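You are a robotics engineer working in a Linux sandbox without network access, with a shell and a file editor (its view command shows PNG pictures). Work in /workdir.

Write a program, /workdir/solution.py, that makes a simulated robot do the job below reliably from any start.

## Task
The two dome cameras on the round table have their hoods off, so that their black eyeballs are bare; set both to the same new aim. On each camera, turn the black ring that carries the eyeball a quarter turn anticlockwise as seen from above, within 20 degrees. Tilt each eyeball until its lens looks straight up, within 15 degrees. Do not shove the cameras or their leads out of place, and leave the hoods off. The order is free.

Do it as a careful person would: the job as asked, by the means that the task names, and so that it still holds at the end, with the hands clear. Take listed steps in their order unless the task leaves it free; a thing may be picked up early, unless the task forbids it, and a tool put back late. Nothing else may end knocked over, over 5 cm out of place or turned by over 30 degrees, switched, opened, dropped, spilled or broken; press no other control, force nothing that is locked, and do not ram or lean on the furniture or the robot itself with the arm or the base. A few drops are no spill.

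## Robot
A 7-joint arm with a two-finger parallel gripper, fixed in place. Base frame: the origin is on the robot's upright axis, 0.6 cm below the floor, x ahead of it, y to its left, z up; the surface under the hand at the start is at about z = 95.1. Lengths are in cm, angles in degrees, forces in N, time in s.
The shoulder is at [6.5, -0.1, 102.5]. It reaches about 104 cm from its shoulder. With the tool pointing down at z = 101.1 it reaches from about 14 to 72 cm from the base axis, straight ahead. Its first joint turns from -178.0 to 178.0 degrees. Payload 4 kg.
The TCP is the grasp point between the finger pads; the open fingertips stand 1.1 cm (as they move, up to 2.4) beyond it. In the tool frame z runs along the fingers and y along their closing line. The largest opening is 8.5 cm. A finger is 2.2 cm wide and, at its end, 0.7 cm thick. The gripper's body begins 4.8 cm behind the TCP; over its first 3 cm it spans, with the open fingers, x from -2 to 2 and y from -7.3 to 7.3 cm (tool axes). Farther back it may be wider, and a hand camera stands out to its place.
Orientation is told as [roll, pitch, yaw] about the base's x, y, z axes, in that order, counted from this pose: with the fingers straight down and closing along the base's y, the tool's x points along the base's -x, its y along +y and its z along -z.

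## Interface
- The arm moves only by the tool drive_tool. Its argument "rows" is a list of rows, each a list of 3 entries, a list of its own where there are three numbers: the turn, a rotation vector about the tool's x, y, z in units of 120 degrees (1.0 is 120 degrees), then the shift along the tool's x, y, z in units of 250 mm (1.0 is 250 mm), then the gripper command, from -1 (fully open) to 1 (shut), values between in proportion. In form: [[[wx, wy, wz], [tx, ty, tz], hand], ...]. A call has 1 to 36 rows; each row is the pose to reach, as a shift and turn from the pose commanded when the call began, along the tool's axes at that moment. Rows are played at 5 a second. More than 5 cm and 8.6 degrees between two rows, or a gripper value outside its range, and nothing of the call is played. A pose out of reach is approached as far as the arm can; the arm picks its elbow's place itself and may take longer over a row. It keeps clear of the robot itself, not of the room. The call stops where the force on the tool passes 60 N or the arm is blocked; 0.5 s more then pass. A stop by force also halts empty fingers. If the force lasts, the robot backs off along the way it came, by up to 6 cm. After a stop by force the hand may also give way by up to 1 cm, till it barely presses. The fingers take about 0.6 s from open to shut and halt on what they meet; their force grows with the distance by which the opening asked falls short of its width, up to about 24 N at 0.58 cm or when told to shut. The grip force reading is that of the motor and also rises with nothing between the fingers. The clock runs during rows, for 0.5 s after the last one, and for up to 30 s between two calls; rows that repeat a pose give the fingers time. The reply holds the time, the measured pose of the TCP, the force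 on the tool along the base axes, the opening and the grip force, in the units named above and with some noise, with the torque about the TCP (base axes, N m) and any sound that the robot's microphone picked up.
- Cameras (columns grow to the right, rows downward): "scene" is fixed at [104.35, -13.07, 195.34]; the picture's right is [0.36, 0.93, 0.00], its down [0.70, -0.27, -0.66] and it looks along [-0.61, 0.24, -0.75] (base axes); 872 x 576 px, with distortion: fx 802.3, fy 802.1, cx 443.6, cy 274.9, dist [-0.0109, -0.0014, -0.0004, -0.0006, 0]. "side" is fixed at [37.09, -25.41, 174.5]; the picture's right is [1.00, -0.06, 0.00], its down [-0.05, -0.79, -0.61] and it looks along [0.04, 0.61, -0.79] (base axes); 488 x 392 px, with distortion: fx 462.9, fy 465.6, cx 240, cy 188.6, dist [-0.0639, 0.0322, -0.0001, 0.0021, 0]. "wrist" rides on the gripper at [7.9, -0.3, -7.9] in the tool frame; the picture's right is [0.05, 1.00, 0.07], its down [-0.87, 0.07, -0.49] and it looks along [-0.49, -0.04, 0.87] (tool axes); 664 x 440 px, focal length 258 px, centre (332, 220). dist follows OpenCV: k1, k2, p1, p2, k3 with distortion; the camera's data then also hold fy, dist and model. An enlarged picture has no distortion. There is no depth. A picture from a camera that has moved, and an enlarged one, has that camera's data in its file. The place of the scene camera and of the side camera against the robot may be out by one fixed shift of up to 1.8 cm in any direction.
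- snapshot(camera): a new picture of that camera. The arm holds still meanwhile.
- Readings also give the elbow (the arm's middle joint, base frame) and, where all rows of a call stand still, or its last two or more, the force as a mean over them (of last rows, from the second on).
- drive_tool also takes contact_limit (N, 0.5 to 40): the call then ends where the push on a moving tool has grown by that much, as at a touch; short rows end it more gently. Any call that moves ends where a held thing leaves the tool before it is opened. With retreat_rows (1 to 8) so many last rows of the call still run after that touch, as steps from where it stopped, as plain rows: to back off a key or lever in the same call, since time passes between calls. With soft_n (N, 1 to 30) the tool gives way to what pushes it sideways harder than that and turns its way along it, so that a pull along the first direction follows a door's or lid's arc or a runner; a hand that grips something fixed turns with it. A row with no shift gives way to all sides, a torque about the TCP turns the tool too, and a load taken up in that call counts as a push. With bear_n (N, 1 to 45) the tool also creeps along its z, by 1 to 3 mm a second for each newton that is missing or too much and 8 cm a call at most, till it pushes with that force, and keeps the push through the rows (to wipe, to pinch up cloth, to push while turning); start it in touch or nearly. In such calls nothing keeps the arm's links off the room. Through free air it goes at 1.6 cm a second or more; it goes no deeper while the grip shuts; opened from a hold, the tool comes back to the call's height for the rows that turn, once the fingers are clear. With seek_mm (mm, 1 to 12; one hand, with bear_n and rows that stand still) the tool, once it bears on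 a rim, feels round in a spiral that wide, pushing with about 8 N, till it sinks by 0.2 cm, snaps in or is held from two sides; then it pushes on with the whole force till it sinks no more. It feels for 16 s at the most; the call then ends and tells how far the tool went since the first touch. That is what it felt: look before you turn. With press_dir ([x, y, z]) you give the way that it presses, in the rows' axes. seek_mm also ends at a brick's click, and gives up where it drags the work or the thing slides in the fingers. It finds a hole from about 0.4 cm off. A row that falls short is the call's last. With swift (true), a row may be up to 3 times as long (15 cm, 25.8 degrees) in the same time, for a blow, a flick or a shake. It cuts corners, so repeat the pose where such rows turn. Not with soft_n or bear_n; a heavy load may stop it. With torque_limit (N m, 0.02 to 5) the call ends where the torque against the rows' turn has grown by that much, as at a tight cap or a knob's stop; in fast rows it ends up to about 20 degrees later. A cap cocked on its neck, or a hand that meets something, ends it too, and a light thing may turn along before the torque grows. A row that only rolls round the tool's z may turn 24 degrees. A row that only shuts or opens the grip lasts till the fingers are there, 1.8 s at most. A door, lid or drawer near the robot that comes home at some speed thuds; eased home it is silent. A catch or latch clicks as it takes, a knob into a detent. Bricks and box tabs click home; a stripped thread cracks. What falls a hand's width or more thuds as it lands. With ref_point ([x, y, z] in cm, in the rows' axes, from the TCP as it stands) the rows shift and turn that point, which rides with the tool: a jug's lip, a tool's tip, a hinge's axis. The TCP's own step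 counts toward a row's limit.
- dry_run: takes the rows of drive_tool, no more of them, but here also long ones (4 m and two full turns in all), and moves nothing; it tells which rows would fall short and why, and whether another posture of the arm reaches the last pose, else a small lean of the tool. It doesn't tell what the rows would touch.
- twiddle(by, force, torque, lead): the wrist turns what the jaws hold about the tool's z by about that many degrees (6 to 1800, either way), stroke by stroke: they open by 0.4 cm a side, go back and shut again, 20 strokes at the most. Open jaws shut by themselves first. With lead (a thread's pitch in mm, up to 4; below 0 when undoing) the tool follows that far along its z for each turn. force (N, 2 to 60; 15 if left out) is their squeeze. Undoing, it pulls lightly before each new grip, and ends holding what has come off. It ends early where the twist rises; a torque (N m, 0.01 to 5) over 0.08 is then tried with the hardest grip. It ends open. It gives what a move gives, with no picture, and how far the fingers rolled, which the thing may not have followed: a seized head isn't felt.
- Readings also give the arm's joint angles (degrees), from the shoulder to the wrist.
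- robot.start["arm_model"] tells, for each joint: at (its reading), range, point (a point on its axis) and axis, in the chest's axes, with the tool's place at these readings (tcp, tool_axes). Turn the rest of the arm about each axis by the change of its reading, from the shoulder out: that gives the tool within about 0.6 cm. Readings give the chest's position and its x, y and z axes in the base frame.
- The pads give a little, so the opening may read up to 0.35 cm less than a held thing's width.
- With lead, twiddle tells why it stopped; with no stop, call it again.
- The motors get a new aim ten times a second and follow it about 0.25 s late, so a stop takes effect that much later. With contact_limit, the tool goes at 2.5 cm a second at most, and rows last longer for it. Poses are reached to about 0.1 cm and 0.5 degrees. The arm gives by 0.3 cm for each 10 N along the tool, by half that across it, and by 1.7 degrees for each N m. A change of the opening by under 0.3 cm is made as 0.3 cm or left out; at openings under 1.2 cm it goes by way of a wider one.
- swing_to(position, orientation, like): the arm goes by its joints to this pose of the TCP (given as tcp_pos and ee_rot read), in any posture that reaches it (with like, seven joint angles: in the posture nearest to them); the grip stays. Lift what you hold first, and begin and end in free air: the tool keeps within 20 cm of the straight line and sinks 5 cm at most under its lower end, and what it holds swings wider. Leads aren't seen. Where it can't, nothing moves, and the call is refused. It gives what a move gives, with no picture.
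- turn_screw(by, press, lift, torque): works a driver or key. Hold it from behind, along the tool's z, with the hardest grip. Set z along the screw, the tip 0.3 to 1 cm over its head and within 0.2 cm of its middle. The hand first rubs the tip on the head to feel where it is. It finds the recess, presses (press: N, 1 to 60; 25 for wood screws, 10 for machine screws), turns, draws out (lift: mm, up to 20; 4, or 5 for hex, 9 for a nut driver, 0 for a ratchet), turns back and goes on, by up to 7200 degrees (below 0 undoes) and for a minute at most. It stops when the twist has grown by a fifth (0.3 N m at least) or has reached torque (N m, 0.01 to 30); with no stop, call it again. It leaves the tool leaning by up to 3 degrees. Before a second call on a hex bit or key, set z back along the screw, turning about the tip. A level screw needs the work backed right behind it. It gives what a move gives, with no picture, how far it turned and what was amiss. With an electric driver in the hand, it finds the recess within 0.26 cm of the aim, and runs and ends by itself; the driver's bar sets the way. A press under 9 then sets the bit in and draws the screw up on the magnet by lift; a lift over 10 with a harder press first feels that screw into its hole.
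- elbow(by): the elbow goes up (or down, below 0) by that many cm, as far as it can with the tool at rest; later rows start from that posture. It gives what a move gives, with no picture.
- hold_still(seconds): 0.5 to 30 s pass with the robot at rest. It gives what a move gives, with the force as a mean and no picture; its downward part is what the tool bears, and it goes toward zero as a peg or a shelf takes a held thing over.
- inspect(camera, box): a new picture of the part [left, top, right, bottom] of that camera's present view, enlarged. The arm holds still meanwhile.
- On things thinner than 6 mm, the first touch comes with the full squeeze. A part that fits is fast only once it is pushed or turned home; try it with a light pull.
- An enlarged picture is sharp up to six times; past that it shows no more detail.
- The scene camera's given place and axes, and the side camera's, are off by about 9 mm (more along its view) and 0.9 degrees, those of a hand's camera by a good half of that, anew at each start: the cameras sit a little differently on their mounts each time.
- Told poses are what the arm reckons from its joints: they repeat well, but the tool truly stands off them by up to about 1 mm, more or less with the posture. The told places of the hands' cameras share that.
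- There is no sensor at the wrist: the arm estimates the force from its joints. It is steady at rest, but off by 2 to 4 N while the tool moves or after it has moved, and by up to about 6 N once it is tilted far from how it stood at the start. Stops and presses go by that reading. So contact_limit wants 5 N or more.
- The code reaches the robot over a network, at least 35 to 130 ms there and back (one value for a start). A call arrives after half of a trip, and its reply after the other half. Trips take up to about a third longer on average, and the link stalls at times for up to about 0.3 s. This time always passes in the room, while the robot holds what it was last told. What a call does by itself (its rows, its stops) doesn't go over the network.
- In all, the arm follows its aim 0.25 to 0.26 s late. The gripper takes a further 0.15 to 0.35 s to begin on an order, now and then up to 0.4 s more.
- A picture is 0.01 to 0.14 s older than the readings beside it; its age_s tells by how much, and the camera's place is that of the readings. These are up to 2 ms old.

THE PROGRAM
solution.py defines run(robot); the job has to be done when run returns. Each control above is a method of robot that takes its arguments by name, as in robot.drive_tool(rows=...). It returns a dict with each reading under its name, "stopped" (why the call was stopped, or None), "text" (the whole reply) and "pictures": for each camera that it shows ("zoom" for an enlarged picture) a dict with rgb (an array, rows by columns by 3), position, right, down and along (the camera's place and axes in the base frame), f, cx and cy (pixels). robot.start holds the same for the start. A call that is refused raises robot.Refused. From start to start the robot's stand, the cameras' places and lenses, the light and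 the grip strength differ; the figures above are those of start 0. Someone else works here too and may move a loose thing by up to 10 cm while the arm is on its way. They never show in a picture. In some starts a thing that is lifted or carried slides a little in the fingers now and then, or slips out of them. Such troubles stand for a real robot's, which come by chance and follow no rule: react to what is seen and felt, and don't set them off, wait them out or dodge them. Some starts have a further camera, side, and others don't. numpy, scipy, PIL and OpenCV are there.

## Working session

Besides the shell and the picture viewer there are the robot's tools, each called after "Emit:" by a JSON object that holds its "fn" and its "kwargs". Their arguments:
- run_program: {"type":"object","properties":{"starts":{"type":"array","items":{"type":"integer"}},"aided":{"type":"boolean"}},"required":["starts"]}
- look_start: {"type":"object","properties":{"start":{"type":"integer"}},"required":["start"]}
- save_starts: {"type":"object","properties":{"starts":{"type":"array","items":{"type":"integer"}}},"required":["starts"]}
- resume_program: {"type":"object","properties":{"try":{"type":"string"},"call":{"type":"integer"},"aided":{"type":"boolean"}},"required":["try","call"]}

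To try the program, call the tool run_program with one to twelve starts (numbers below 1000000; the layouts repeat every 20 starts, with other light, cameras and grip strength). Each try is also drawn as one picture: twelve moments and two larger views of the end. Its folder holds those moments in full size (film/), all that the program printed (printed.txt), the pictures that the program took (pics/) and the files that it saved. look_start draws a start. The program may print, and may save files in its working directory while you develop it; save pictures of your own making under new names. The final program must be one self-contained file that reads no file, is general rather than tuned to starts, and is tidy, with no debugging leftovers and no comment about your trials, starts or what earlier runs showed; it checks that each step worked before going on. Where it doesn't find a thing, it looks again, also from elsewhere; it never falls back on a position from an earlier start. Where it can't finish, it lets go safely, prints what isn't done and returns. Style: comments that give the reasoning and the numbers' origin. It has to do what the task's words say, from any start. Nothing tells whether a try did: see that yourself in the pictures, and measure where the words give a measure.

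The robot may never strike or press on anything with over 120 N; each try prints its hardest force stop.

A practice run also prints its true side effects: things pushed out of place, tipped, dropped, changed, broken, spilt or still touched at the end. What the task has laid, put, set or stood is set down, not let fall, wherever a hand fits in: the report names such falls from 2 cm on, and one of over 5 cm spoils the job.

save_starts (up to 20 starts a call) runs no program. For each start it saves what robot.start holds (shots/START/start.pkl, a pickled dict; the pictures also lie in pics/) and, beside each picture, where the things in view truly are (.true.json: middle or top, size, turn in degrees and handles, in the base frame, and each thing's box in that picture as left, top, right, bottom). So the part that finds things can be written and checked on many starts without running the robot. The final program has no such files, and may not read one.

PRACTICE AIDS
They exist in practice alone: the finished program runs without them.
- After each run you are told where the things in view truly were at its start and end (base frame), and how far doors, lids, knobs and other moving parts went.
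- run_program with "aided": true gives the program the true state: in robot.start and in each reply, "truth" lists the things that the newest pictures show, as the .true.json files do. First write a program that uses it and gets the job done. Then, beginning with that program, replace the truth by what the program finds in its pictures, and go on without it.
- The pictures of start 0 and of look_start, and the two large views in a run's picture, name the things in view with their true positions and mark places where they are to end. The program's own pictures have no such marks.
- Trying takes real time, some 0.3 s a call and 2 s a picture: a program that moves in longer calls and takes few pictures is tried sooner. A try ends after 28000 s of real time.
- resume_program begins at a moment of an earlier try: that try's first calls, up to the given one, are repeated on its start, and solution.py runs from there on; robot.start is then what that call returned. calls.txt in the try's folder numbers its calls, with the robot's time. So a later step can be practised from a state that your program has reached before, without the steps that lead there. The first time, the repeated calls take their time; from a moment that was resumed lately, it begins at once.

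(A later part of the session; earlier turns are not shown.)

Emit:
{"fn": "run_program", "kwargs": {"starts": [200,201,202,203,204,207,209,211]}}

```text
start 200: the program ran to its end; ended at 164 s after 83 calls; force stops 0; side effects: none; picture: runs/012_start200/film.png
truly, at the start (base frame, cm): second dome camera eyeball middle [41.2, 18.8, 100.1], turned to 40.0 degrees (shut 0.0, open 75.0); second dome camera pan ring middle [41.2, 18.8, 97.0], turned to 0.0 degrees (shut -175.0, open 175.0); first dome camera eyeball middle [60.4, 10.4, 100.1], turned to 40.0 degrees (shut 0.0, open 75.0); first dome camera pan ring middle [60.4, 10.4, 97.0], turned to 0.0 degrees (shut -175.0, open 175.0); second camera power tail middle [40.9, 6.7, 95.6]; second camera lead splitter middle [35.2, 8.6, 95.7], turned 70.0 degrees; second camera network tail middle [43.1, 8.8, 95.8]; second camera power socket middle [46.9, 7.2, 95.6], turned 106.0 degrees; second dome camera lens barrel middle [41.4, 20.5, 102.1], turned to -124.4 degrees (shut -175.0, open 175.0); second camera network socket middle [48.1, 14.0, 96.2], turned 172.0 degrees; first dome camera lens barrel middle [60.5, 12.1, 102.1], turned to 9.0 degrees (shut -175.0, open 175.0); second camera lead middle [31.3, 17.3, 95.5]; second dome camera middle [41.2, 18.8, 95.9], turned 175.0 degrees; first dome camera middle [60.4, 10.4, 95.9], turned 175.0 degrees; first dome camera reset button middle [64.5, 10.4, 96.5], slid to -0.0 (shut 0.0, open 0.1); large recorder power button middle [27.5, -39.8, 92.4], slid to -0.0 (shut 0.0, open 0.2)
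truly, at the end (base frame, cm): second dome camera eyeball middle [41.3, 18.8, 100.1], turned to 2.6 degrees (shut 0.0, open 75.0); second dome camera pan ring middle [41.3, 18.8, 97.0], turned to 89.5 degrees (shut -175.0, open 175.0); first dome camera eyeball middle [60.3, 10.3, 100.1], turned to 1.5 degrees (shut 0.0, open 75.0); first dome camera pan ring middle [60.3, 10.3, 97.0], turned to 89.7 degrees (shut -175.0, open 175.0); first dome camera lens barrel middle [60.2, 10.3, 102.8], turned to 9.0 degrees (shut -175.0, open 175.0); second dome camera lens barrel middle [41.1, 18.8, 102.8], turned to -124.4 degrees (shut -175.0, open 175.0); second camera power socket middle [46.9, 7.2, 95.6], turned 106.0 degrees; second camera network socket middle [48.1, 14.0, 96.2], turned 172.0 degrees; second camera network tail middle [43.1, 8.8, 95.8]; second camera power tail middle [40.9, 6.7, 95.6]; first dome camera middle [60.3, 10.3, 95.9], turned 176.0 degrees; first dome camera reset button middle [64.4, 10.3, 96.6], slid to -0.0 (shut 0.0, open 0.1); second camera lead splitter middle [35.2, 8.6, 95.7], turned 70.0 degrees; second dome camera middle [41.3, 18.8, 95.9], turned 175.0 degrees; second dome camera reset button middle [43.3, 22.3, 96.6], slid to -0.0 (shut 0.0, open 0.1); second camera lead middle [31.3, 17.3, 95.5]
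truly, parts that move: second dome camera eyeball turns from 0 (shut) to 75 (open) degrees: 40 at the start, 2.5 to 40 on the way, 2.6 at the end; second dome camera pan ring turns from -175 (shut) to 175 (open) degrees: 0 at the start, 0 to 89.5 on the way, 89.5 at the end; first dome camera eyeball turns from 0 (shut) to 75 (open) degrees: 40 at the start, 1.5 to 40.1 on the way, 1.5 at the end; first dome camera pan ring turns from -175 (shut) to 175 (open) degrees: 0 at the start, -0.5 to 89.7 on the way, 89.7 at the end; second dome camera lens barrel turns from -175 (shut) to 175 (open) degrees: -124.4 at the start, -124.4 to -124.4 on the way, -124.4 at the end; first dome camera lens barrel turns from -175 (shut) to 175 (open) degrees: 9 at the start, 9 to 9 on the way, 9 at the end; first dome camera reset button slides from 0 (shut) to 1 (open) mm: -0 at the start, -0 to -0 on the way, -0 at the end; large recorder power button slides from 0 (shut) to 2 (open) mm: -0 at the start, -0 to -0 on the way, -0 at the end
Done: dome camera at (41, 19), ring turned by 89 degrees, lens 1 degrees from straight up.
Done: dome camera at (60, 10), ring turned by 90 degrees, lens 2 degrees from straight up.
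DEV base turn [0.5, 1.0] shift [0.02, 0.09]
DEV base turn [0.5, 0.0] shift [0.08, 0.15]

start 201: the program ran to its end; ended at 158 s after 81 calls; force stops 0; side effects: none; picture: runs/012_start201/film.png
truly, at the start (base frame, cm): second dome camera eyeball middle [40.8, 17.4, 99.9], turned to 40.0 degrees (shut 0.0, open 75.0); second dome camera pan ring middle [40.8, 17.4, 96.8], turned to -0.0 degrees (shut -175.0, open 175.0); first dome camera eyeball middle [59.8, 8.7, 99.9], turned to 40.0 degrees (shut 0.0, open 75.0); first dome camera pan ring middle [59.8, 8.7, 96.8], turned to 0.0 degrees (shut -175.0, open 175.0); second camera power tail middle [40.3, 5.2, 95.5]; second camera lead splitter middle [34.8, 7.1, 95.5], turned 68.0 degrees; second camera network tail middle [42.0, 7.4, 95.6]; second camera power socket middle [46.2, 5.7, 95.5], turned 105.0 degrees; large recorder power button middle [26.2, -41.1, 92.3], slid to -0.0 (shut 0.0, open 0.2); second camera network socket middle [49.1, 10.2, 96.0], turned 102.0 degrees; second dome camera lens barrel middle [41.0, 19.1, 102.0], turned to 18.8 degrees (shut -175.0, open 175.0); second camera lead middle [30.8, 16.0, 95.3]; first dome camera lens barrel middle [60.0, 10.4, 102.0], turned to -97.9 degrees (shut -175.0, open 175.0)
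truly, at the end (base frame, cm): second dome camera eyeball middle [40.8, 17.3, 99.9], turned to 3.1 degrees (shut 0.0, open 75.0); second dome camera pan ring middle [40.8, 17.3, 96.8], turned to 89.3 degrees (shut -175.0, open 175.0); first dome camera eyeball middle [59.7, 8.6, 99.9], turned to 3.3 degrees (shut 0.0, open 75.0); first dome camera pan ring middle [59.7, 8.6, 96.8], turned to 89.4 degrees (shut -175.0, open 175.0); first dome camera lens barrel middle [59.5, 8.6, 102.6], turned to -97.9 degrees (shut -175.0, open 175.0); second dome camera lens barrel middle [40.6, 17.3, 102.6], turned to 18.8 degrees (shut -175.0, open 175.0); second camera network socket middle [49.1, 10.2, 96.0], turned 102.0 degrees; second camera power socket middle [46.2, 5.7, 95.5], turned 105.0 degrees; second camera network tail middle [42.0, 7.4, 95.6]; first dome camera middle [59.7, 8.6, 95.7], turned 175.0 degrees; second camera power tail middle [40.3, 5.2, 95.5]; first dome camera reset button middle [63.8, 8.6, 96.4], slid to -0.0 (shut 0.0, open 0.1); second camera lead splitter middle [34.8, 7.2, 95.5], turned 68.0 degrees; second dome camera middle [40.8, 17.3, 95.7], turned 174.0 degrees; second camera lead middle [30.8, 16.0, 95.3]; first camera lead middle [73.8, 11.5, 95.3]
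truly, parts that move: second dome camera eyeball turns from 0 (shut) to 75 (open) degrees: 40 at the start, 3.1 to 40.1 on the way, 3.1 at the end; second dome camera pan ring turns from -175 (shut) to 175 (open) degrees: -0 at the start, -0 to 89.3 on the way, 89.3 at the end; first dome camera eyeball turns from 0 (shut) to 75 (open) degrees: 40 at the start, 3.3 to 40.1 on the way, 3.3 at the end; first dome camera pan ring turns from -175 (shut) to 175 (open) degrees: 0 at the start, 0 to 89.4 on the way, 89.4 at the end; large recorder power button slides from 0 (shut) to 2 (open) mm: -0 at the start, -0 to -0 on the way, -0 at the end; second dome camera lens barrel turns from -175 (shut) to 175 (open) degrees: 18.8 at the start, 18.8 to 18.8 on the way, 18.8 at the end; first dome camera lens barrel turns from -175 (shut) to 175 (open) degrees: -97.9 at the start, -97.9 to -97.9 on the way, -97.9 at the end; first dome camera reset button slides from 0 (shut) to 1 (open) mm: -0 at the start, -0 to -0 on the way, -0 at the end
Done: dome camera at (41, 17), ring turned by 89 degrees, lens 3 degrees from straight up.
Done: dome camera at (60, 9), ring turned by 90 degrees, lens 2 degrees from straight up.
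DEV base turn [0.0, -0.5] shift [0.04, 0.05]
DEV base turn [0.0, 1.0] shift [0.08, 0.16]

start 202: the program ran to its end; ended at 156 s after 83 calls; force stops 0; side effects: none; picture: runs/012_start202/film.png
truly, at the start (base frame, cm): second dome camera eyeball middle [39.0, 16.6, 100.4], turned to 40.0 degrees (shut 0.0, open 75.0); second dome camera pan ring middle [39.0, 16.6, 97.4], turned to -0.0 degrees (shut -175.0, open 175.0); first dome camera eyeball middle [58.6, 9.3, 100.4], turned to 40.0 degrees (shut 0.0, open 75.0); first dome camera pan ring middle [58.6, 9.3, 97.4], turned to 0.0 degrees (shut -175.0, open 175.0); second camera power tail middle [39.3, 4.4, 96.0]; second camera network tail middle [39.9, 6.7, 96.3]; second camera lead splitter middle [33.7, 6.0, 96.0], turned 72.0 degrees; second camera power socket middle [45.1, 5.3, 96.0], turned 109.0 degrees; second dome camera lens barrel middle [39.0, 18.3, 102.5], turned to -128.4 degrees (shut -175.0, open 175.0); second camera network socket middle [44.4, 11.4, 96.6], turned 125.0 degrees; first dome camera lens barrel middle [58.6, 11.0, 102.5], turned to -134.9 degrees (shut -175.0, open 175.0); second dome camera middle [39.0, 16.6, 96.3], turned 178.0 degrees; second camera lead middle [29.2, 14.5, 95.8]; first dome camera middle [58.6, 9.3, 96.3], turned 178.0 degrees
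truly, at the end (base frame, cm): second dome camera eyeball middle [38.9, 16.6, 100.4], turned to 1.9 degrees (shut 0.0, open 75.0); second dome camera pan ring middle [38.9, 16.6, 97.4], turned to 90.6 degrees (shut -175.0, open 175.0); first dome camera eyeball middle [58.6, 9.2, 100.4], turned to 1.8 degrees (shut 0.0, open 75.0); first dome camera pan ring middle [58.6, 9.2, 97.4], turned to 89.9 degrees (shut -175.0, open 175.0); first dome camera lens barrel middle [58.5, 9.2, 103.1], turned to -134.9 degrees (shut -175.0, open 175.0); second dome camera lens barrel middle [38.8, 16.6, 103.1], turned to -128.4 degrees (shut -175.0, open 175.0); second camera power socket middle [45.1, 5.3, 96.0], turned 109.0 degrees; second camera network socket middle [44.4, 11.4, 96.6], turned 125.0 degrees; first dome camera middle [58.6, 9.2, 96.3], turned 178.0 degrees; second camera network tail middle [39.9, 6.7, 96.3]; second camera power tail middle [39.3, 4.4, 96.0]; second dome camera middle [38.9, 16.6, 96.3], turned 178.0 degrees; second camera lead splitter middle [33.7, 6.0, 96.0], turned 72.0 degrees; first camera lead middle [72.4, 13.0, 95.8]; second camera lead middle [29.1, 14.5, 95.8]; first camera network socket middle [64.3, 26.1, 96.5], turned -90.0 degrees
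truly, parts that move: second dome camera eyeball turns from 0 (shut) to 75 (open) degrees: 40 at the start, 1.8 to 40 on the way, 1.9 at the end; second dome camera pan ring turns from -175 (shut) to 175 (open) degrees: -0 at the start, -0 to 90.6 on the way, 90.6 at the end; first dome camera eyeball turns from 0 (shut) to 75 (open) degrees: 40 at the start, 1.8 to 40 on the way, 1.8 at the end; first dome camera pan ring turns from -175 (shut) to 175 (open) degrees: 0 at the start, 0 to 89.9 on the way, 89.9 at the end; second dome camera lens barrel turns from -175 (shut) to 175 (open) degrees: -128.4 at the start, -128.4 to -128.4 on the way, -128.4 at the end; first dome camera lens barrel turns from -175 (shut) to 175 (open) degrees: -134.9 at the start, -134.9 to -134.9 on the way, -134.9 at the end; second dome camera reset button slides from 0 (shut) to 1 (open) mm: -0 at the start, -0 to -0 on the way, -0 at the end; first dome camera reset button slides from 0 (shut) to 1 (open) mm: -0 at the start, -0 to -0 on the way, -0 at the end
Done: dome camera at (39, 17), ring turned by 90 degrees, lens 1 degrees from straight up.
Done: dome camera at (59, 9), ring turned by 90 degrees, lens 3 degrees from straight up.
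DEV base turn [0.0, 0.0] shift [0.09, 0.16]
DEV base turn [-0.5, -0.5] shift [0.0, 0.15]

start 203: the program ran to its end; ended at 159 s after 83 calls; force stops 0; side effects: none; picture: runs/012_start203/film.png
truly, at the start (base frame, cm): second dome camera eyeball middle [37.0, 14.3, 99.9], turned to 40.0 degrees (shut 0.0, open 75.0); second dome camera pan ring middle [37.0, 14.3, 96.9], turned to 0.0 degrees (shut -175.0, open 175.0); first dome camera eyeball middle [56.3, 6.3, 99.9], turned to 40.0 degrees (shut 0.0, open 75.0); first dome camera pan ring middle [56.3, 6.3, 96.9], turned to 0.0 degrees (shut -175.0, open 175.0); second camera power tail middle [37.0, 2.1, 95.5]; second camera lead splitter middle [31.5, 3.9, 95.5], turned 70.0 degrees; second camera network tail middle [38.9, 4.3, 95.6]; second camera power socket middle [42.9, 2.7, 95.5], turned 107.0 degrees; second camera network socket middle [46.4, 6.7, 96.1], turned 100.0 degrees; second dome camera lens barrel middle [37.2, 16.0, 102.0], turned to 23.3 degrees (shut -175.0, open 175.0); first dome camera lens barrel middle [56.5, 8.0, 102.0], turned to -52.7 degrees (shut -175.0, open 175.0); second camera lead middle [27.2, 12.5, 95.3]; second dome camera middle [37.0, 14.3, 95.8], turned 176.0 degrees; first dome camera middle [56.3, 6.3, 95.8], turned 176.0 degrees; large recorder power button middle [24.6, -44.7, 92.3], slid to -0.0 (shut 0.0, open 0.2); first dome camera reset button middle [60.4, 6.3, 96.4], slid to -0.0 (shut 0.0, open 0.1)
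truly, at the end (base frame, cm): second dome camera eyeball middle [37.0, 14.1, 99.9], turned to 2.1 degrees (shut 0.0, open 75.0); second dome camera pan ring middle [37.0, 14.1, 96.9], turned to 89.8 degrees (shut -175.0, open 175.0); first dome camera eyeball middle [56.3, 6.3, 99.9], turned to 1.2 degrees (shut 0.0, open 75.0); first dome camera pan ring middle [56.3, 6.3, 96.9], turned to 89.8 degrees (shut -175.0, open 175.0); first dome camera lens barrel middle [56.2, 6.3, 102.6], turned to -52.7 degrees (shut -175.0, open 175.0); second camera network socket middle [46.4, 6.7, 96.1], turned 100.0 degrees; first dome camera middle [56.3, 6.3, 95.8], turned 177.0 degrees; second dome camera lens barrel middle [36.9, 14.1, 102.6], turned to 23.3 degrees (shut -175.0, open 175.0); second camera power socket middle [42.9, 2.7, 95.5], turned 107.0 degrees; first dome camera reset button middle [60.4, 6.4, 96.4], slid to -0.0 (shut 0.0, open 0.1); second camera network tail middle [38.9, 4.3, 95.6]; second camera power tail middle [37.0, 2.1, 95.5]; second dome camera middle [37.0, 14.1, 95.8], turned 176.0 degrees; second dome camera reset button middle [39.0, 17.7, 96.4], slid to -0.0 (shut 0.0, open 0.1); second camera lead splitter middle [31.5, 3.9, 95.5], turned 70.0 degrees; first camera lead middle [70.3, 9.6, 95.3]
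truly, parts that move: second dome camera eyeball turns from 0 (shut) to 75 (open) degrees: 40 at the start, 2.1 to 40.1 on the way, 2.1 at the end; second dome camera pan ring turns from -175 (shut) to 175 (open) degrees: 0 at the start, 0 to 89.8 on the way, 89.8 at the end; first dome camera eyeball turns from 0 (shut) to 75 (open) degrees: 40 at the start, 1.2 to 40.1 on the way, 1.2 at the end; first dome camera pan ring turns from -175 (shut) to 175 (open) degrees: 0 at the start, -0.6 to 89.8 on the way, 89.8 at the end; second dome camera lens barrel turns from -175 (shut) to 175 (open) degrees: 23.3 at the start, 23.3 to 23.3 on the way, 23.3 at the end; first dome camera lens barrel turns from -175 (shut) to 175 (open) degrees: -52.7 at the start, -52.7 to -52.7 on the way, -52.7 at the end; large recorder power button slides from 0 (shut) to 2 (open) mm: -0 at the start, -0 to -0 on the way, -0 at the end; first dome camera reset button slides from 0 (shut) to 1 (open) mm: -0 at the start, -0 to -0 on the way, -0 at the end
Done: dome camera at (37, 14), ring turned by 90 degrees, lens 2 degrees from straight up.
Done: dome camera at (56, 6), ring turned by 90 degrees, lens 1 degrees from straight up.
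DEV base turn [0.0, 0.0] shift [0.04, 0.18]
DEV base turn [0.5, 0.5] shift [0.01, 0.1]

start 204: the program ran to its end; ended at 165 s after 83 calls; force stops 0; side effects: none; picture: runs/012_start204/film.png
truly, at the start (base frame, cm): second dome camera eyeball middle [34.6, 20.3, 98.5], turned to 40.0 degrees (shut 0.0, open 75.0); second dome camera pan ring middle [34.6, 20.3, 95.4], turned to 0.0 degrees (shut -175.0, open 175.0); first dome camera eyeball middle [54.3, 13.3, 98.5], turned to 40.0 degrees (shut 0.0, open 75.0); first dome camera pan ring middle [54.3, 13.3, 95.4], turned to 0.0 degrees (shut -175.0, open 175.0); second dome camera lens barrel middle [34.6, 22.0, 100.6], turned to 22.8 degrees (shut -175.0, open 175.0); second camera network socket middle [38.2, 13.5, 95.0], turned 168.0 degrees; second camera network tail middle [36.3, 9.1, 94.7]; second camera power tail middle [35.2, 8.1, 94.0]; second camera power socket middle [41.1, 9.0, 94.0], turned 110.0 degrees; second camera lead splitter middle [29.5, 9.6, 94.0], turned 72.0 degrees; first dome camera lens barrel middle [54.3, 15.1, 100.6], turned to -160.1 degrees (shut -175.0, open 175.0); second dome camera middle [34.6, 20.3, 94.3], turned 179.0 degrees; second camera lead middle [24.9, 18.1, 93.9]; first dome camera middle [54.3, 13.3, 94.3], turned 179.0 degrees; first dome camera reset button middle [58.4, 13.6, 95.0], slid to -0.0 (shut 0.0, open 0.1); drill template middle [42.0, 36.8, 93.6], its own corners [[47.2, 44.2, 93.6], [34.3, 41.4, 93.6], [36.9, 29.5, 93.6], [49.8, 32.2, 93.6]], 100% lying open
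truly, at the end (base frame, cm): second dome camera eyeball middle [34.7, 20.4, 98.5], turned to 2.9 degrees (shut 0.0, open 75.0); second dome camera pan ring middle [34.7, 20.4, 95.4], turned to 89.3 degrees (shut -175.0, open 175.0); first dome camera eyeball middle [54.2, 13.6, 98.5], turned to 3.2 degrees (shut 0.0, open 75.0); first dome camera pan ring middle [54.2, 13.6, 95.4], turned to 91.3 degrees (shut -175.0, open 175.0); first dome camera lens barrel middle [54.0, 13.6, 101.2], turned to -160.1 degrees (shut -175.0, open 175.0); first dome camera middle [54.2, 13.6, 94.3], turned -180.0 degrees; first dome camera reset button middle [58.3, 14.0, 95.0], slid to -0.0 (shut 0.0, open 0.1); second dome camera lens barrel middle [34.5, 20.4, 101.2], turned to 22.8 degrees (shut -175.0, open 175.0); second camera power socket middle [41.1, 9.0, 94.0], turned 110.0 degrees; second camera network socket middle [38.2, 13.5, 95.0], turned 168.0 degrees; second camera network tail middle [36.3, 9.1, 94.7]; second camera power tail middle [35.2, 8.0, 94.0]; second dome camera middle [34.7, 20.4, 94.3], turned 179.0 degrees; first camera lead middle [68.1, 17.5, 93.9]; second camera lead splitter middle [29.5, 9.6, 94.0], turned 72.0 degrees; first camera power socket middle [62.6, 27.8, 94.0], turned -87.0 degrees
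truly, parts that move: second dome camera eyeball turns from 0 (shut) to 75 (open) degrees: 40 at the start, 2.9 to 40 on the way, 2.9 at the end; second dome camera pan ring turns from -175 (shut) to 175 (open) degrees: 0 at the start, 0 to 89.4 on the way, 89.3 at the end; first dome camera eyeball turns from 0 (shut) to 75 (open) degrees: 40 at the start, 3.2 to 40 on the way, 3.2 at the end; first dome camera pan ring turns from -175 (shut) to 175 (open) degrees: 0 at the start, -1.9 to 91.3 on the way, 91.3 at the end; second dome camera lens barrel turns from -175 (shut) to 175 (open) degrees: 22.8 at the start, 22.8 to 22.8 on the way, 22.8 at the end; first dome camera lens barrel turns from -175 (shut) to 175 (open) degrees: -160.1 at the start, -160.1 to -160.1 on the way, -160.1 at the end; first dome camera reset button slides from 0 (shut) to 1 (open) mm: -0 at the start, -0 to -0 on the way, -0 at the end; second dome camera reset button slides from 0 (shut) to 1 (open) mm: -0 at the start, -0 to -0 on the way, -0 at the end
Done: dome camera at (35, 20), ring turned by 89 degrees, lens 2 degrees from straight up.
Done: dome camera at (54, 14), ring turned by 92 degrees, lens 4 degrees from straight up.
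DEV base turn [-0.5, 0.5] shift [0.08, 0.07]
DEV base turn [2.0, 0.5] shift [0.13, 0.28]

start 207: the program ran to its end; ended at 160 s after 83 calls; force stops 0; side effects: none; picture: runs/012_start207/film.png
truly, at the start (base frame, cm): second dome camera eyeball middle [33.3, 19.5, 99.3], turned to 40.0 degrees (shut 0.0, open 75.0); second dome camera pan ring middle [33.3, 19.5, 96.2], turned to -0.0 degrees (shut -175.0, open 175.0); first dome camera eyeball middle [52.9, 12.0, 99.3], turned to 40.0 degrees (shut 0.0, open 75.0); first dome camera pan ring middle [52.9, 12.0, 96.2], turned to 0.0 degrees (shut -175.0, open 175.0); second dome camera lens barrel middle [33.4, 21.2, 101.3], turned to 124.8 degrees (shut -175.0, open 175.0); second dome camera middle [33.3, 19.5, 95.1], turned 178.0 degrees; second camera lead middle [23.5, 17.4, 94.7]; second camera network socket middle [40.8, 14.6, 95.4], turned 118.0 degrees; second camera network tail middle [34.8, 10.0, 94.9]; second camera lead splitter middle [27.8, 8.9, 94.9], turned 72.0 degrees; first dome camera lens barrel middle [52.9, 13.7, 101.3], turned to 67.2 degrees (shut -175.0, open 175.0); second camera power tail middle [33.6, 7.3, 94.8]; star key middle [29.8, 36.3, 94.5], turned -98.0 degrees; second camera power socket middle [39.3, 8.1, 94.9], turned 109.0 degrees; drill template middle [41.2, 35.8, 94.4], its own corners [[46.5, 43.0, 94.4], [33.5, 40.5, 94.4], [35.8, 28.6, 94.4], [48.8, 31.0, 94.4]], 100% lying open; quick start guide middle [19.8, 38.8, 94.4], its own corners [[23.0, 44.1, 94.4], [15.5, 43.3, 94.4], [16.5, 33.5, 94.4], [24.0, 34.3, 94.4]], 100% lying open
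truly, at the end (base frame, cm): second dome camera eyeball middle [33.3, 19.7, 99.3], turned to 2.0 degrees (shut 0.0, open 75.0); second dome camera pan ring middle [33.3, 19.7, 96.2], turned to 89.7 degrees (shut -175.0, open 175.0); first dome camera eyeball middle [52.9, 11.9, 99.3], turned to 3.7 degrees (shut 0.0, open 75.0); first dome camera pan ring middle [52.9, 11.9, 96.2], turned to 89.8 degrees (shut -175.0, open 175.0); first dome camera lens barrel middle [52.7, 11.9, 102.0], turned to 67.2 degrees (shut -175.0, open 175.0); first dome camera middle [52.9, 11.9, 95.1], turned 178.0 degrees; second camera network socket middle [40.8, 14.6, 95.4], turned 118.0 degrees; second camera power socket middle [39.3, 8.1, 94.9], turned 109.0 degrees; second dome camera lens barrel middle [33.2, 19.7, 102.0], turned to 124.8 degrees (shut -175.0, open 175.0); second camera network tail middle [34.8, 10.0, 94.9]; second camera power tail middle [33.6, 7.3, 94.8]; first camera lead middle [66.8, 15.7, 94.7]; second dome camera middle [33.3, 19.7, 95.1], turned 178.0 degrees; first camera power socket middle [61.7, 26.3, 94.9], turned -88.0 degrees; first camera network socket middle [58.7, 28.8, 95.4], turned -90.0 degrees; second camera lead splitter middle [27.8, 8.9, 94.9], turned 72.0 degrees
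truly, parts that move: second dome camera eyeball turns from 0 (shut) to 75 (open) degrees: 40 at the start, 2 to 40 on the way, 2 at the end; second dome camera pan ring turns from -175 (shut) to 175 (open) degrees: -0 at the start, -0.6 to 89.7 on the way, 89.7 at the end; first dome camera eyeball turns from 0 (shut) to 75 (open) degrees: 40 at the start, 3.3 to 40 on the way, 3.7 at the end; first dome camera pan ring turns from -175 (shut) to 175 (open) degrees: 0 at the start, 0 to 90 on the way, 89.8 at the end; second dome camera lens barrel turns from -175 (shut) to 175 (open) degrees: 124.8 at the start, 124.8 to 124.8 on the way, 124.8 at the end; first dome camera lens barrel turns from -175 (shut) to 175 (open) degrees: 67.2 at the start, 67.2 to 67.2 on the way, 67.2 at the end; second dome camera reset button slides from 0 (shut) to 1 (open) mm: -0 at the start, -0 to -0 on the way, -0 at the end; first dome camera reset button slides from 0 (shut) to 1 (open) mm: -0 at the start, -0 to -0 on the way, -0 at the end
Done: dome camera at (33, 20), ring turned by 90 degrees, lens 1 degrees from straight up.
Done: dome camera at (53, 12), ring turned by 90 degrees, lens 4 degrees from straight up.
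DEV base turn [0.5, 1.0] shift [0.16, 0.17]
DEV base turn [0.0, 0.0] shift [0.05, 0.06]

start 209: the program ran to its end; ended at 153 s after 81 calls; force stops 0; side effects: none; picture: runs/012_start209/film.png
truly, at the start (base frame, cm): second dome camera eyeball middle [34.5, 22.4, 98.6], turned to 40.0 degrees (shut 0.0, open 75.0); second dome camera pan ring middle [34.5, 22.4, 95.5], turned to -0.0 degrees (shut -175.0, open 175.0); first dome camera eyeball middle [54.3, 15.8, 98.6], turned to 40.0 degrees (shut 0.0, open 75.0); first dome camera pan ring middle [54.3, 15.8, 95.5], turned to 0.0 degrees (shut -175.0, open 175.0); second camera network tail middle [36.1, 11.5, 94.6]; second camera power tail middle [35.3, 9.9, 94.1]; second camera power socket middle [41.1, 10.9, 94.1], turned 111.0 degrees; second dome camera lens barrel middle [34.4, 24.1, 100.6], turned to 162.6 degrees (shut -175.0, open 175.0); second camera lead splitter middle [29.6, 11.5, 94.1], turned 73.0 degrees; second camera network socket middle [39.0, 16.8, 94.8], turned 156.0 degrees; first dome camera lens barrel middle [54.3, 17.5, 100.6], turned to -0.0 degrees (shut -175.0, open 175.0); second dome camera middle [34.5, 22.4, 94.4], turned -180.0 degrees; first dome camera middle [54.3, 15.8, 94.4], turned -180.0 degrees; second camera lead middle [24.8, 19.9, 93.9]; first camera lead middle [68.1, 20.1, 93.9]; drill template middle [41.5, 39.0, 93.6], its own corners [[46.5, 46.5, 93.7], [33.7, 43.4, 93.6], [36.5, 31.5, 93.6], [49.4, 34.6, 93.6]], 100% lying open
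truly, at the end (base frame, cm): second dome camera eyeball middle [34.5, 22.3, 98.6], turned to 2.6 degrees (shut 0.0, open 75.0); second dome camera pan ring middle [34.5, 22.3, 95.5], turned to 90.5 degrees (shut -175.0, open 175.0); first dome camera eyeball middle [54.3, 15.7, 98.6], turned to 1.9 degrees (shut 0.0, open 75.0); first dome camera pan ring middle [54.3, 15.7, 95.5], turned to 90.2 degrees (shut -175.0, open 175.0); first dome camera lens barrel middle [54.2, 15.7, 101.2], turned to -0.0 degrees (shut -175.0, open 175.0); first dome camera middle [54.3, 15.7, 94.4], turned -179.0 degrees; second dome camera lens barrel middle [34.4, 22.3, 101.2], turned to 162.6 degrees (shut -175.0, open 175.0); second camera power socket middle [41.1, 10.9, 94.1], turned 111.0 degrees; second camera network socket middle [39.0, 16.8, 94.8], turned 156.0 degrees; second camera network tail middle [36.1, 11.5, 94.6]; second camera power tail middle [35.3, 9.9, 94.1]; second dome camera middle [34.5, 22.3, 94.4], turned -179.0 degrees; second camera lead splitter middle [29.6, 11.5, 94.1], turned 73.0 degrees; first camera lead middle [68.0, 20.1, 93.9]; first camera power socket middle [62.3, 30.5, 94.1], turned -86.0 degrees; first camera network socket middle [59.4, 32.8, 94.6], turned -88.0 degrees
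truly, parts that move: second dome camera eyeball turns from 0 (shut) to 75 (open) degrees: 40 at the start, 2.2 to 40 on the way, 2.6 at the end; second dome camera pan ring turns from -175 (shut) to 175 (open) degrees: -0 at the start, -0 to 90.5 on the way, 90.5 at the end; first dome camera eyeball turns from 0 (shut) to 75 (open) degrees: 40 at the start, 1.8 to 40.1 on the way, 1.9 at the end; first dome camera pan ring turns from -175 (shut) to 175 (open) degrees: 0 at the start, 0 to 90.2 on the way, 90.2 at the end; second dome camera lens barrel turns from -175 (shut) to 175 (open) degrees: 162.6 at the start, 162.6 to 162.6 on the way, 162.6 at the end; first dome camera lens barrel turns from -175 (shut) to 175 (open) degrees: -0 at the start, -0 to -0 on the way, -0 at the end; second dome camera reset button slides from 0 (shut) to 1 (open) mm: -0 at the start, -0 to -0 on the way, -0 at the end; first dome camera reset button slides from 0 (shut) to 1 (open) mm: -0 at the start, -0 to -0 on the way, -0 at the end
Done: dome camera at (35, 22), ring turned by 90 degrees, lens 2 degrees from straight up.
Done: dome camera at (54, 16), ring turned by 90 degrees, lens 2 degrees from straight up.
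DEV base turn [0.5, 0.5] shift [0.04, 0.06]
DEV base turn [0.0, 0.0] shift [0.04, 0.13]

start 211: the program ran to its end; ended at 155 s after 83 calls; force stops 0; side effects: none; picture: runs/012_start211/film.png
truly, at the start (base frame, cm): second dome camera eyeball middle [39.6, 17.2, 99.9], turned to 40.0 degrees (shut 0.0, open 75.0); second dome camera pan ring middle [39.6, 17.2, 96.8], turned to -0.0 degrees (shut -175.0, open 175.0); first dome camera eyeball middle [59.3, 10.4, 99.9], turned to 40.0 degrees (shut 0.0, open 75.0); first dome camera pan ring middle [59.3, 10.4, 96.8], turned to 0.0 degrees (shut -175.0, open 175.0); second camera power tail middle [40.2, 4.9, 95.4]; second camera lead splitter middle [34.3, 6.4, 95.4], turned 73.0 degrees; second camera network tail middle [41.6, 7.0, 95.7]; second camera power socket middle [46.0, 5.9, 95.4], turned 111.0 degrees; second dome camera lens barrel middle [39.6, 18.9, 101.9], turned to -45.3 degrees (shut -175.0, open 175.0); second camera network socket middle [46.7, 12.0, 96.0], turned 130.0 degrees; second camera lead middle [29.8, 14.8, 95.2]; first dome camera lens barrel middle [59.3, 12.1, 101.9], turned to 144.0 degrees (shut -175.0, open 175.0); second dome camera middle [39.6, 17.2, 95.7], turned 180.0 degrees; second dome camera reset button middle [41.3, 20.9, 96.3], slid to -0.0 (shut 0.0, open 0.1); first dome camera middle [59.3, 10.4, 95.7], turned 180.0 degrees
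truly, at the end (base frame, cm): second dome camera eyeball middle [39.5, 17.2, 99.9], turned to 1.2 degrees (shut 0.0, open 75.0); second dome camera pan ring middle [39.5, 17.2, 96.8], turned to 90.1 degrees (shut -175.0, open 175.0); first dome camera eyeball middle [59.3, 10.5, 99.9], turned to 1.2 degrees (shut 0.0, open 75.0); first dome camera pan ring middle [59.3, 10.5, 96.8], turned to 90.1 degrees (shut -175.0, open 175.0); first dome camera lens barrel middle [59.2, 10.5, 102.6], turned to 144.0 degrees (shut -175.0, open 175.0); second dome camera lens barrel middle [39.5, 17.2, 102.6], turned to -45.3 degrees (shut -175.0, open 175.0); second camera power socket middle [46.0, 5.9, 95.4], turned 111.0 degrees; second camera network socket middle [46.7, 12.0, 96.0], turned 130.0 degrees; second camera network tail middle [41.6, 7.0, 95.7]; first dome camera middle [59.3, 10.5, 95.7], turned 180.0 degrees; second camera power tail middle [40.2, 4.9, 95.4]; second dome camera middle [39.5, 17.2, 95.7], turned 180.0 degrees; second camera lead splitter middle [34.3, 6.4, 95.4], turned 73.0 degrees; second dome camera reset button middle [41.3, 20.9, 96.3], slid to -0.0 (shut 0.0, open 0.1); second camera lead middle [29.8, 14.8, 95.2]; first camera lead middle [73.1, 14.6, 95.2]
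truly, parts that move: second dome camera eyeball turns from 0 (shut) to 75 (open) degrees: 40 at the start, 1.2 to 40 on the way, 1.2 at the end; second dome camera pan ring turns from -175 (shut) to 175 (open) degrees: -0 at the start, -0.2 to 90.1 on the way, 90.1 at the end; first dome camera eyeball turns from 0 (shut) to 75 (open) degrees: 40 at the start, 1.2 to 40 on the way, 1.2 at the end; first dome camera pan ring turns from -175 (shut) to 175 (open) degrees: 0 at the start, 0 to 90.1 on the way, 90.1 at the end; second dome camera lens barrel turns from -175 (shut) to 175 (open) degrees: -45.3 at the start, -45.3 to -45.3 on the way, -45.3 at the end; first dome camera lens barrel turns from -175 (shut) to 175 (open) degrees: 144 at the start, 144 to 144 on the way, 144 at the end; second dome camera reset button slides from 0 (shut) to 1 (open) mm: -0 at the start, -0 to -0 on the way, -0 at the end; first dome camera reset button slides from 0 (shut) to 1 (open) mm: -0 at the start, -0 to -0 on the way, -0 at the end
Done: dome camera at (39, 17), ring turned by 90 degrees, lens 1 degrees from straight up.
Done: dome camera at (59, 10), ring turned by 90 degrees, lens 1 degrees from straight up.
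DEV base turn [0.0, 0.5] shift [0.09, 0.11]
DEV base turn [-0.5, 0.0] shift [0.02, 0.11]
```

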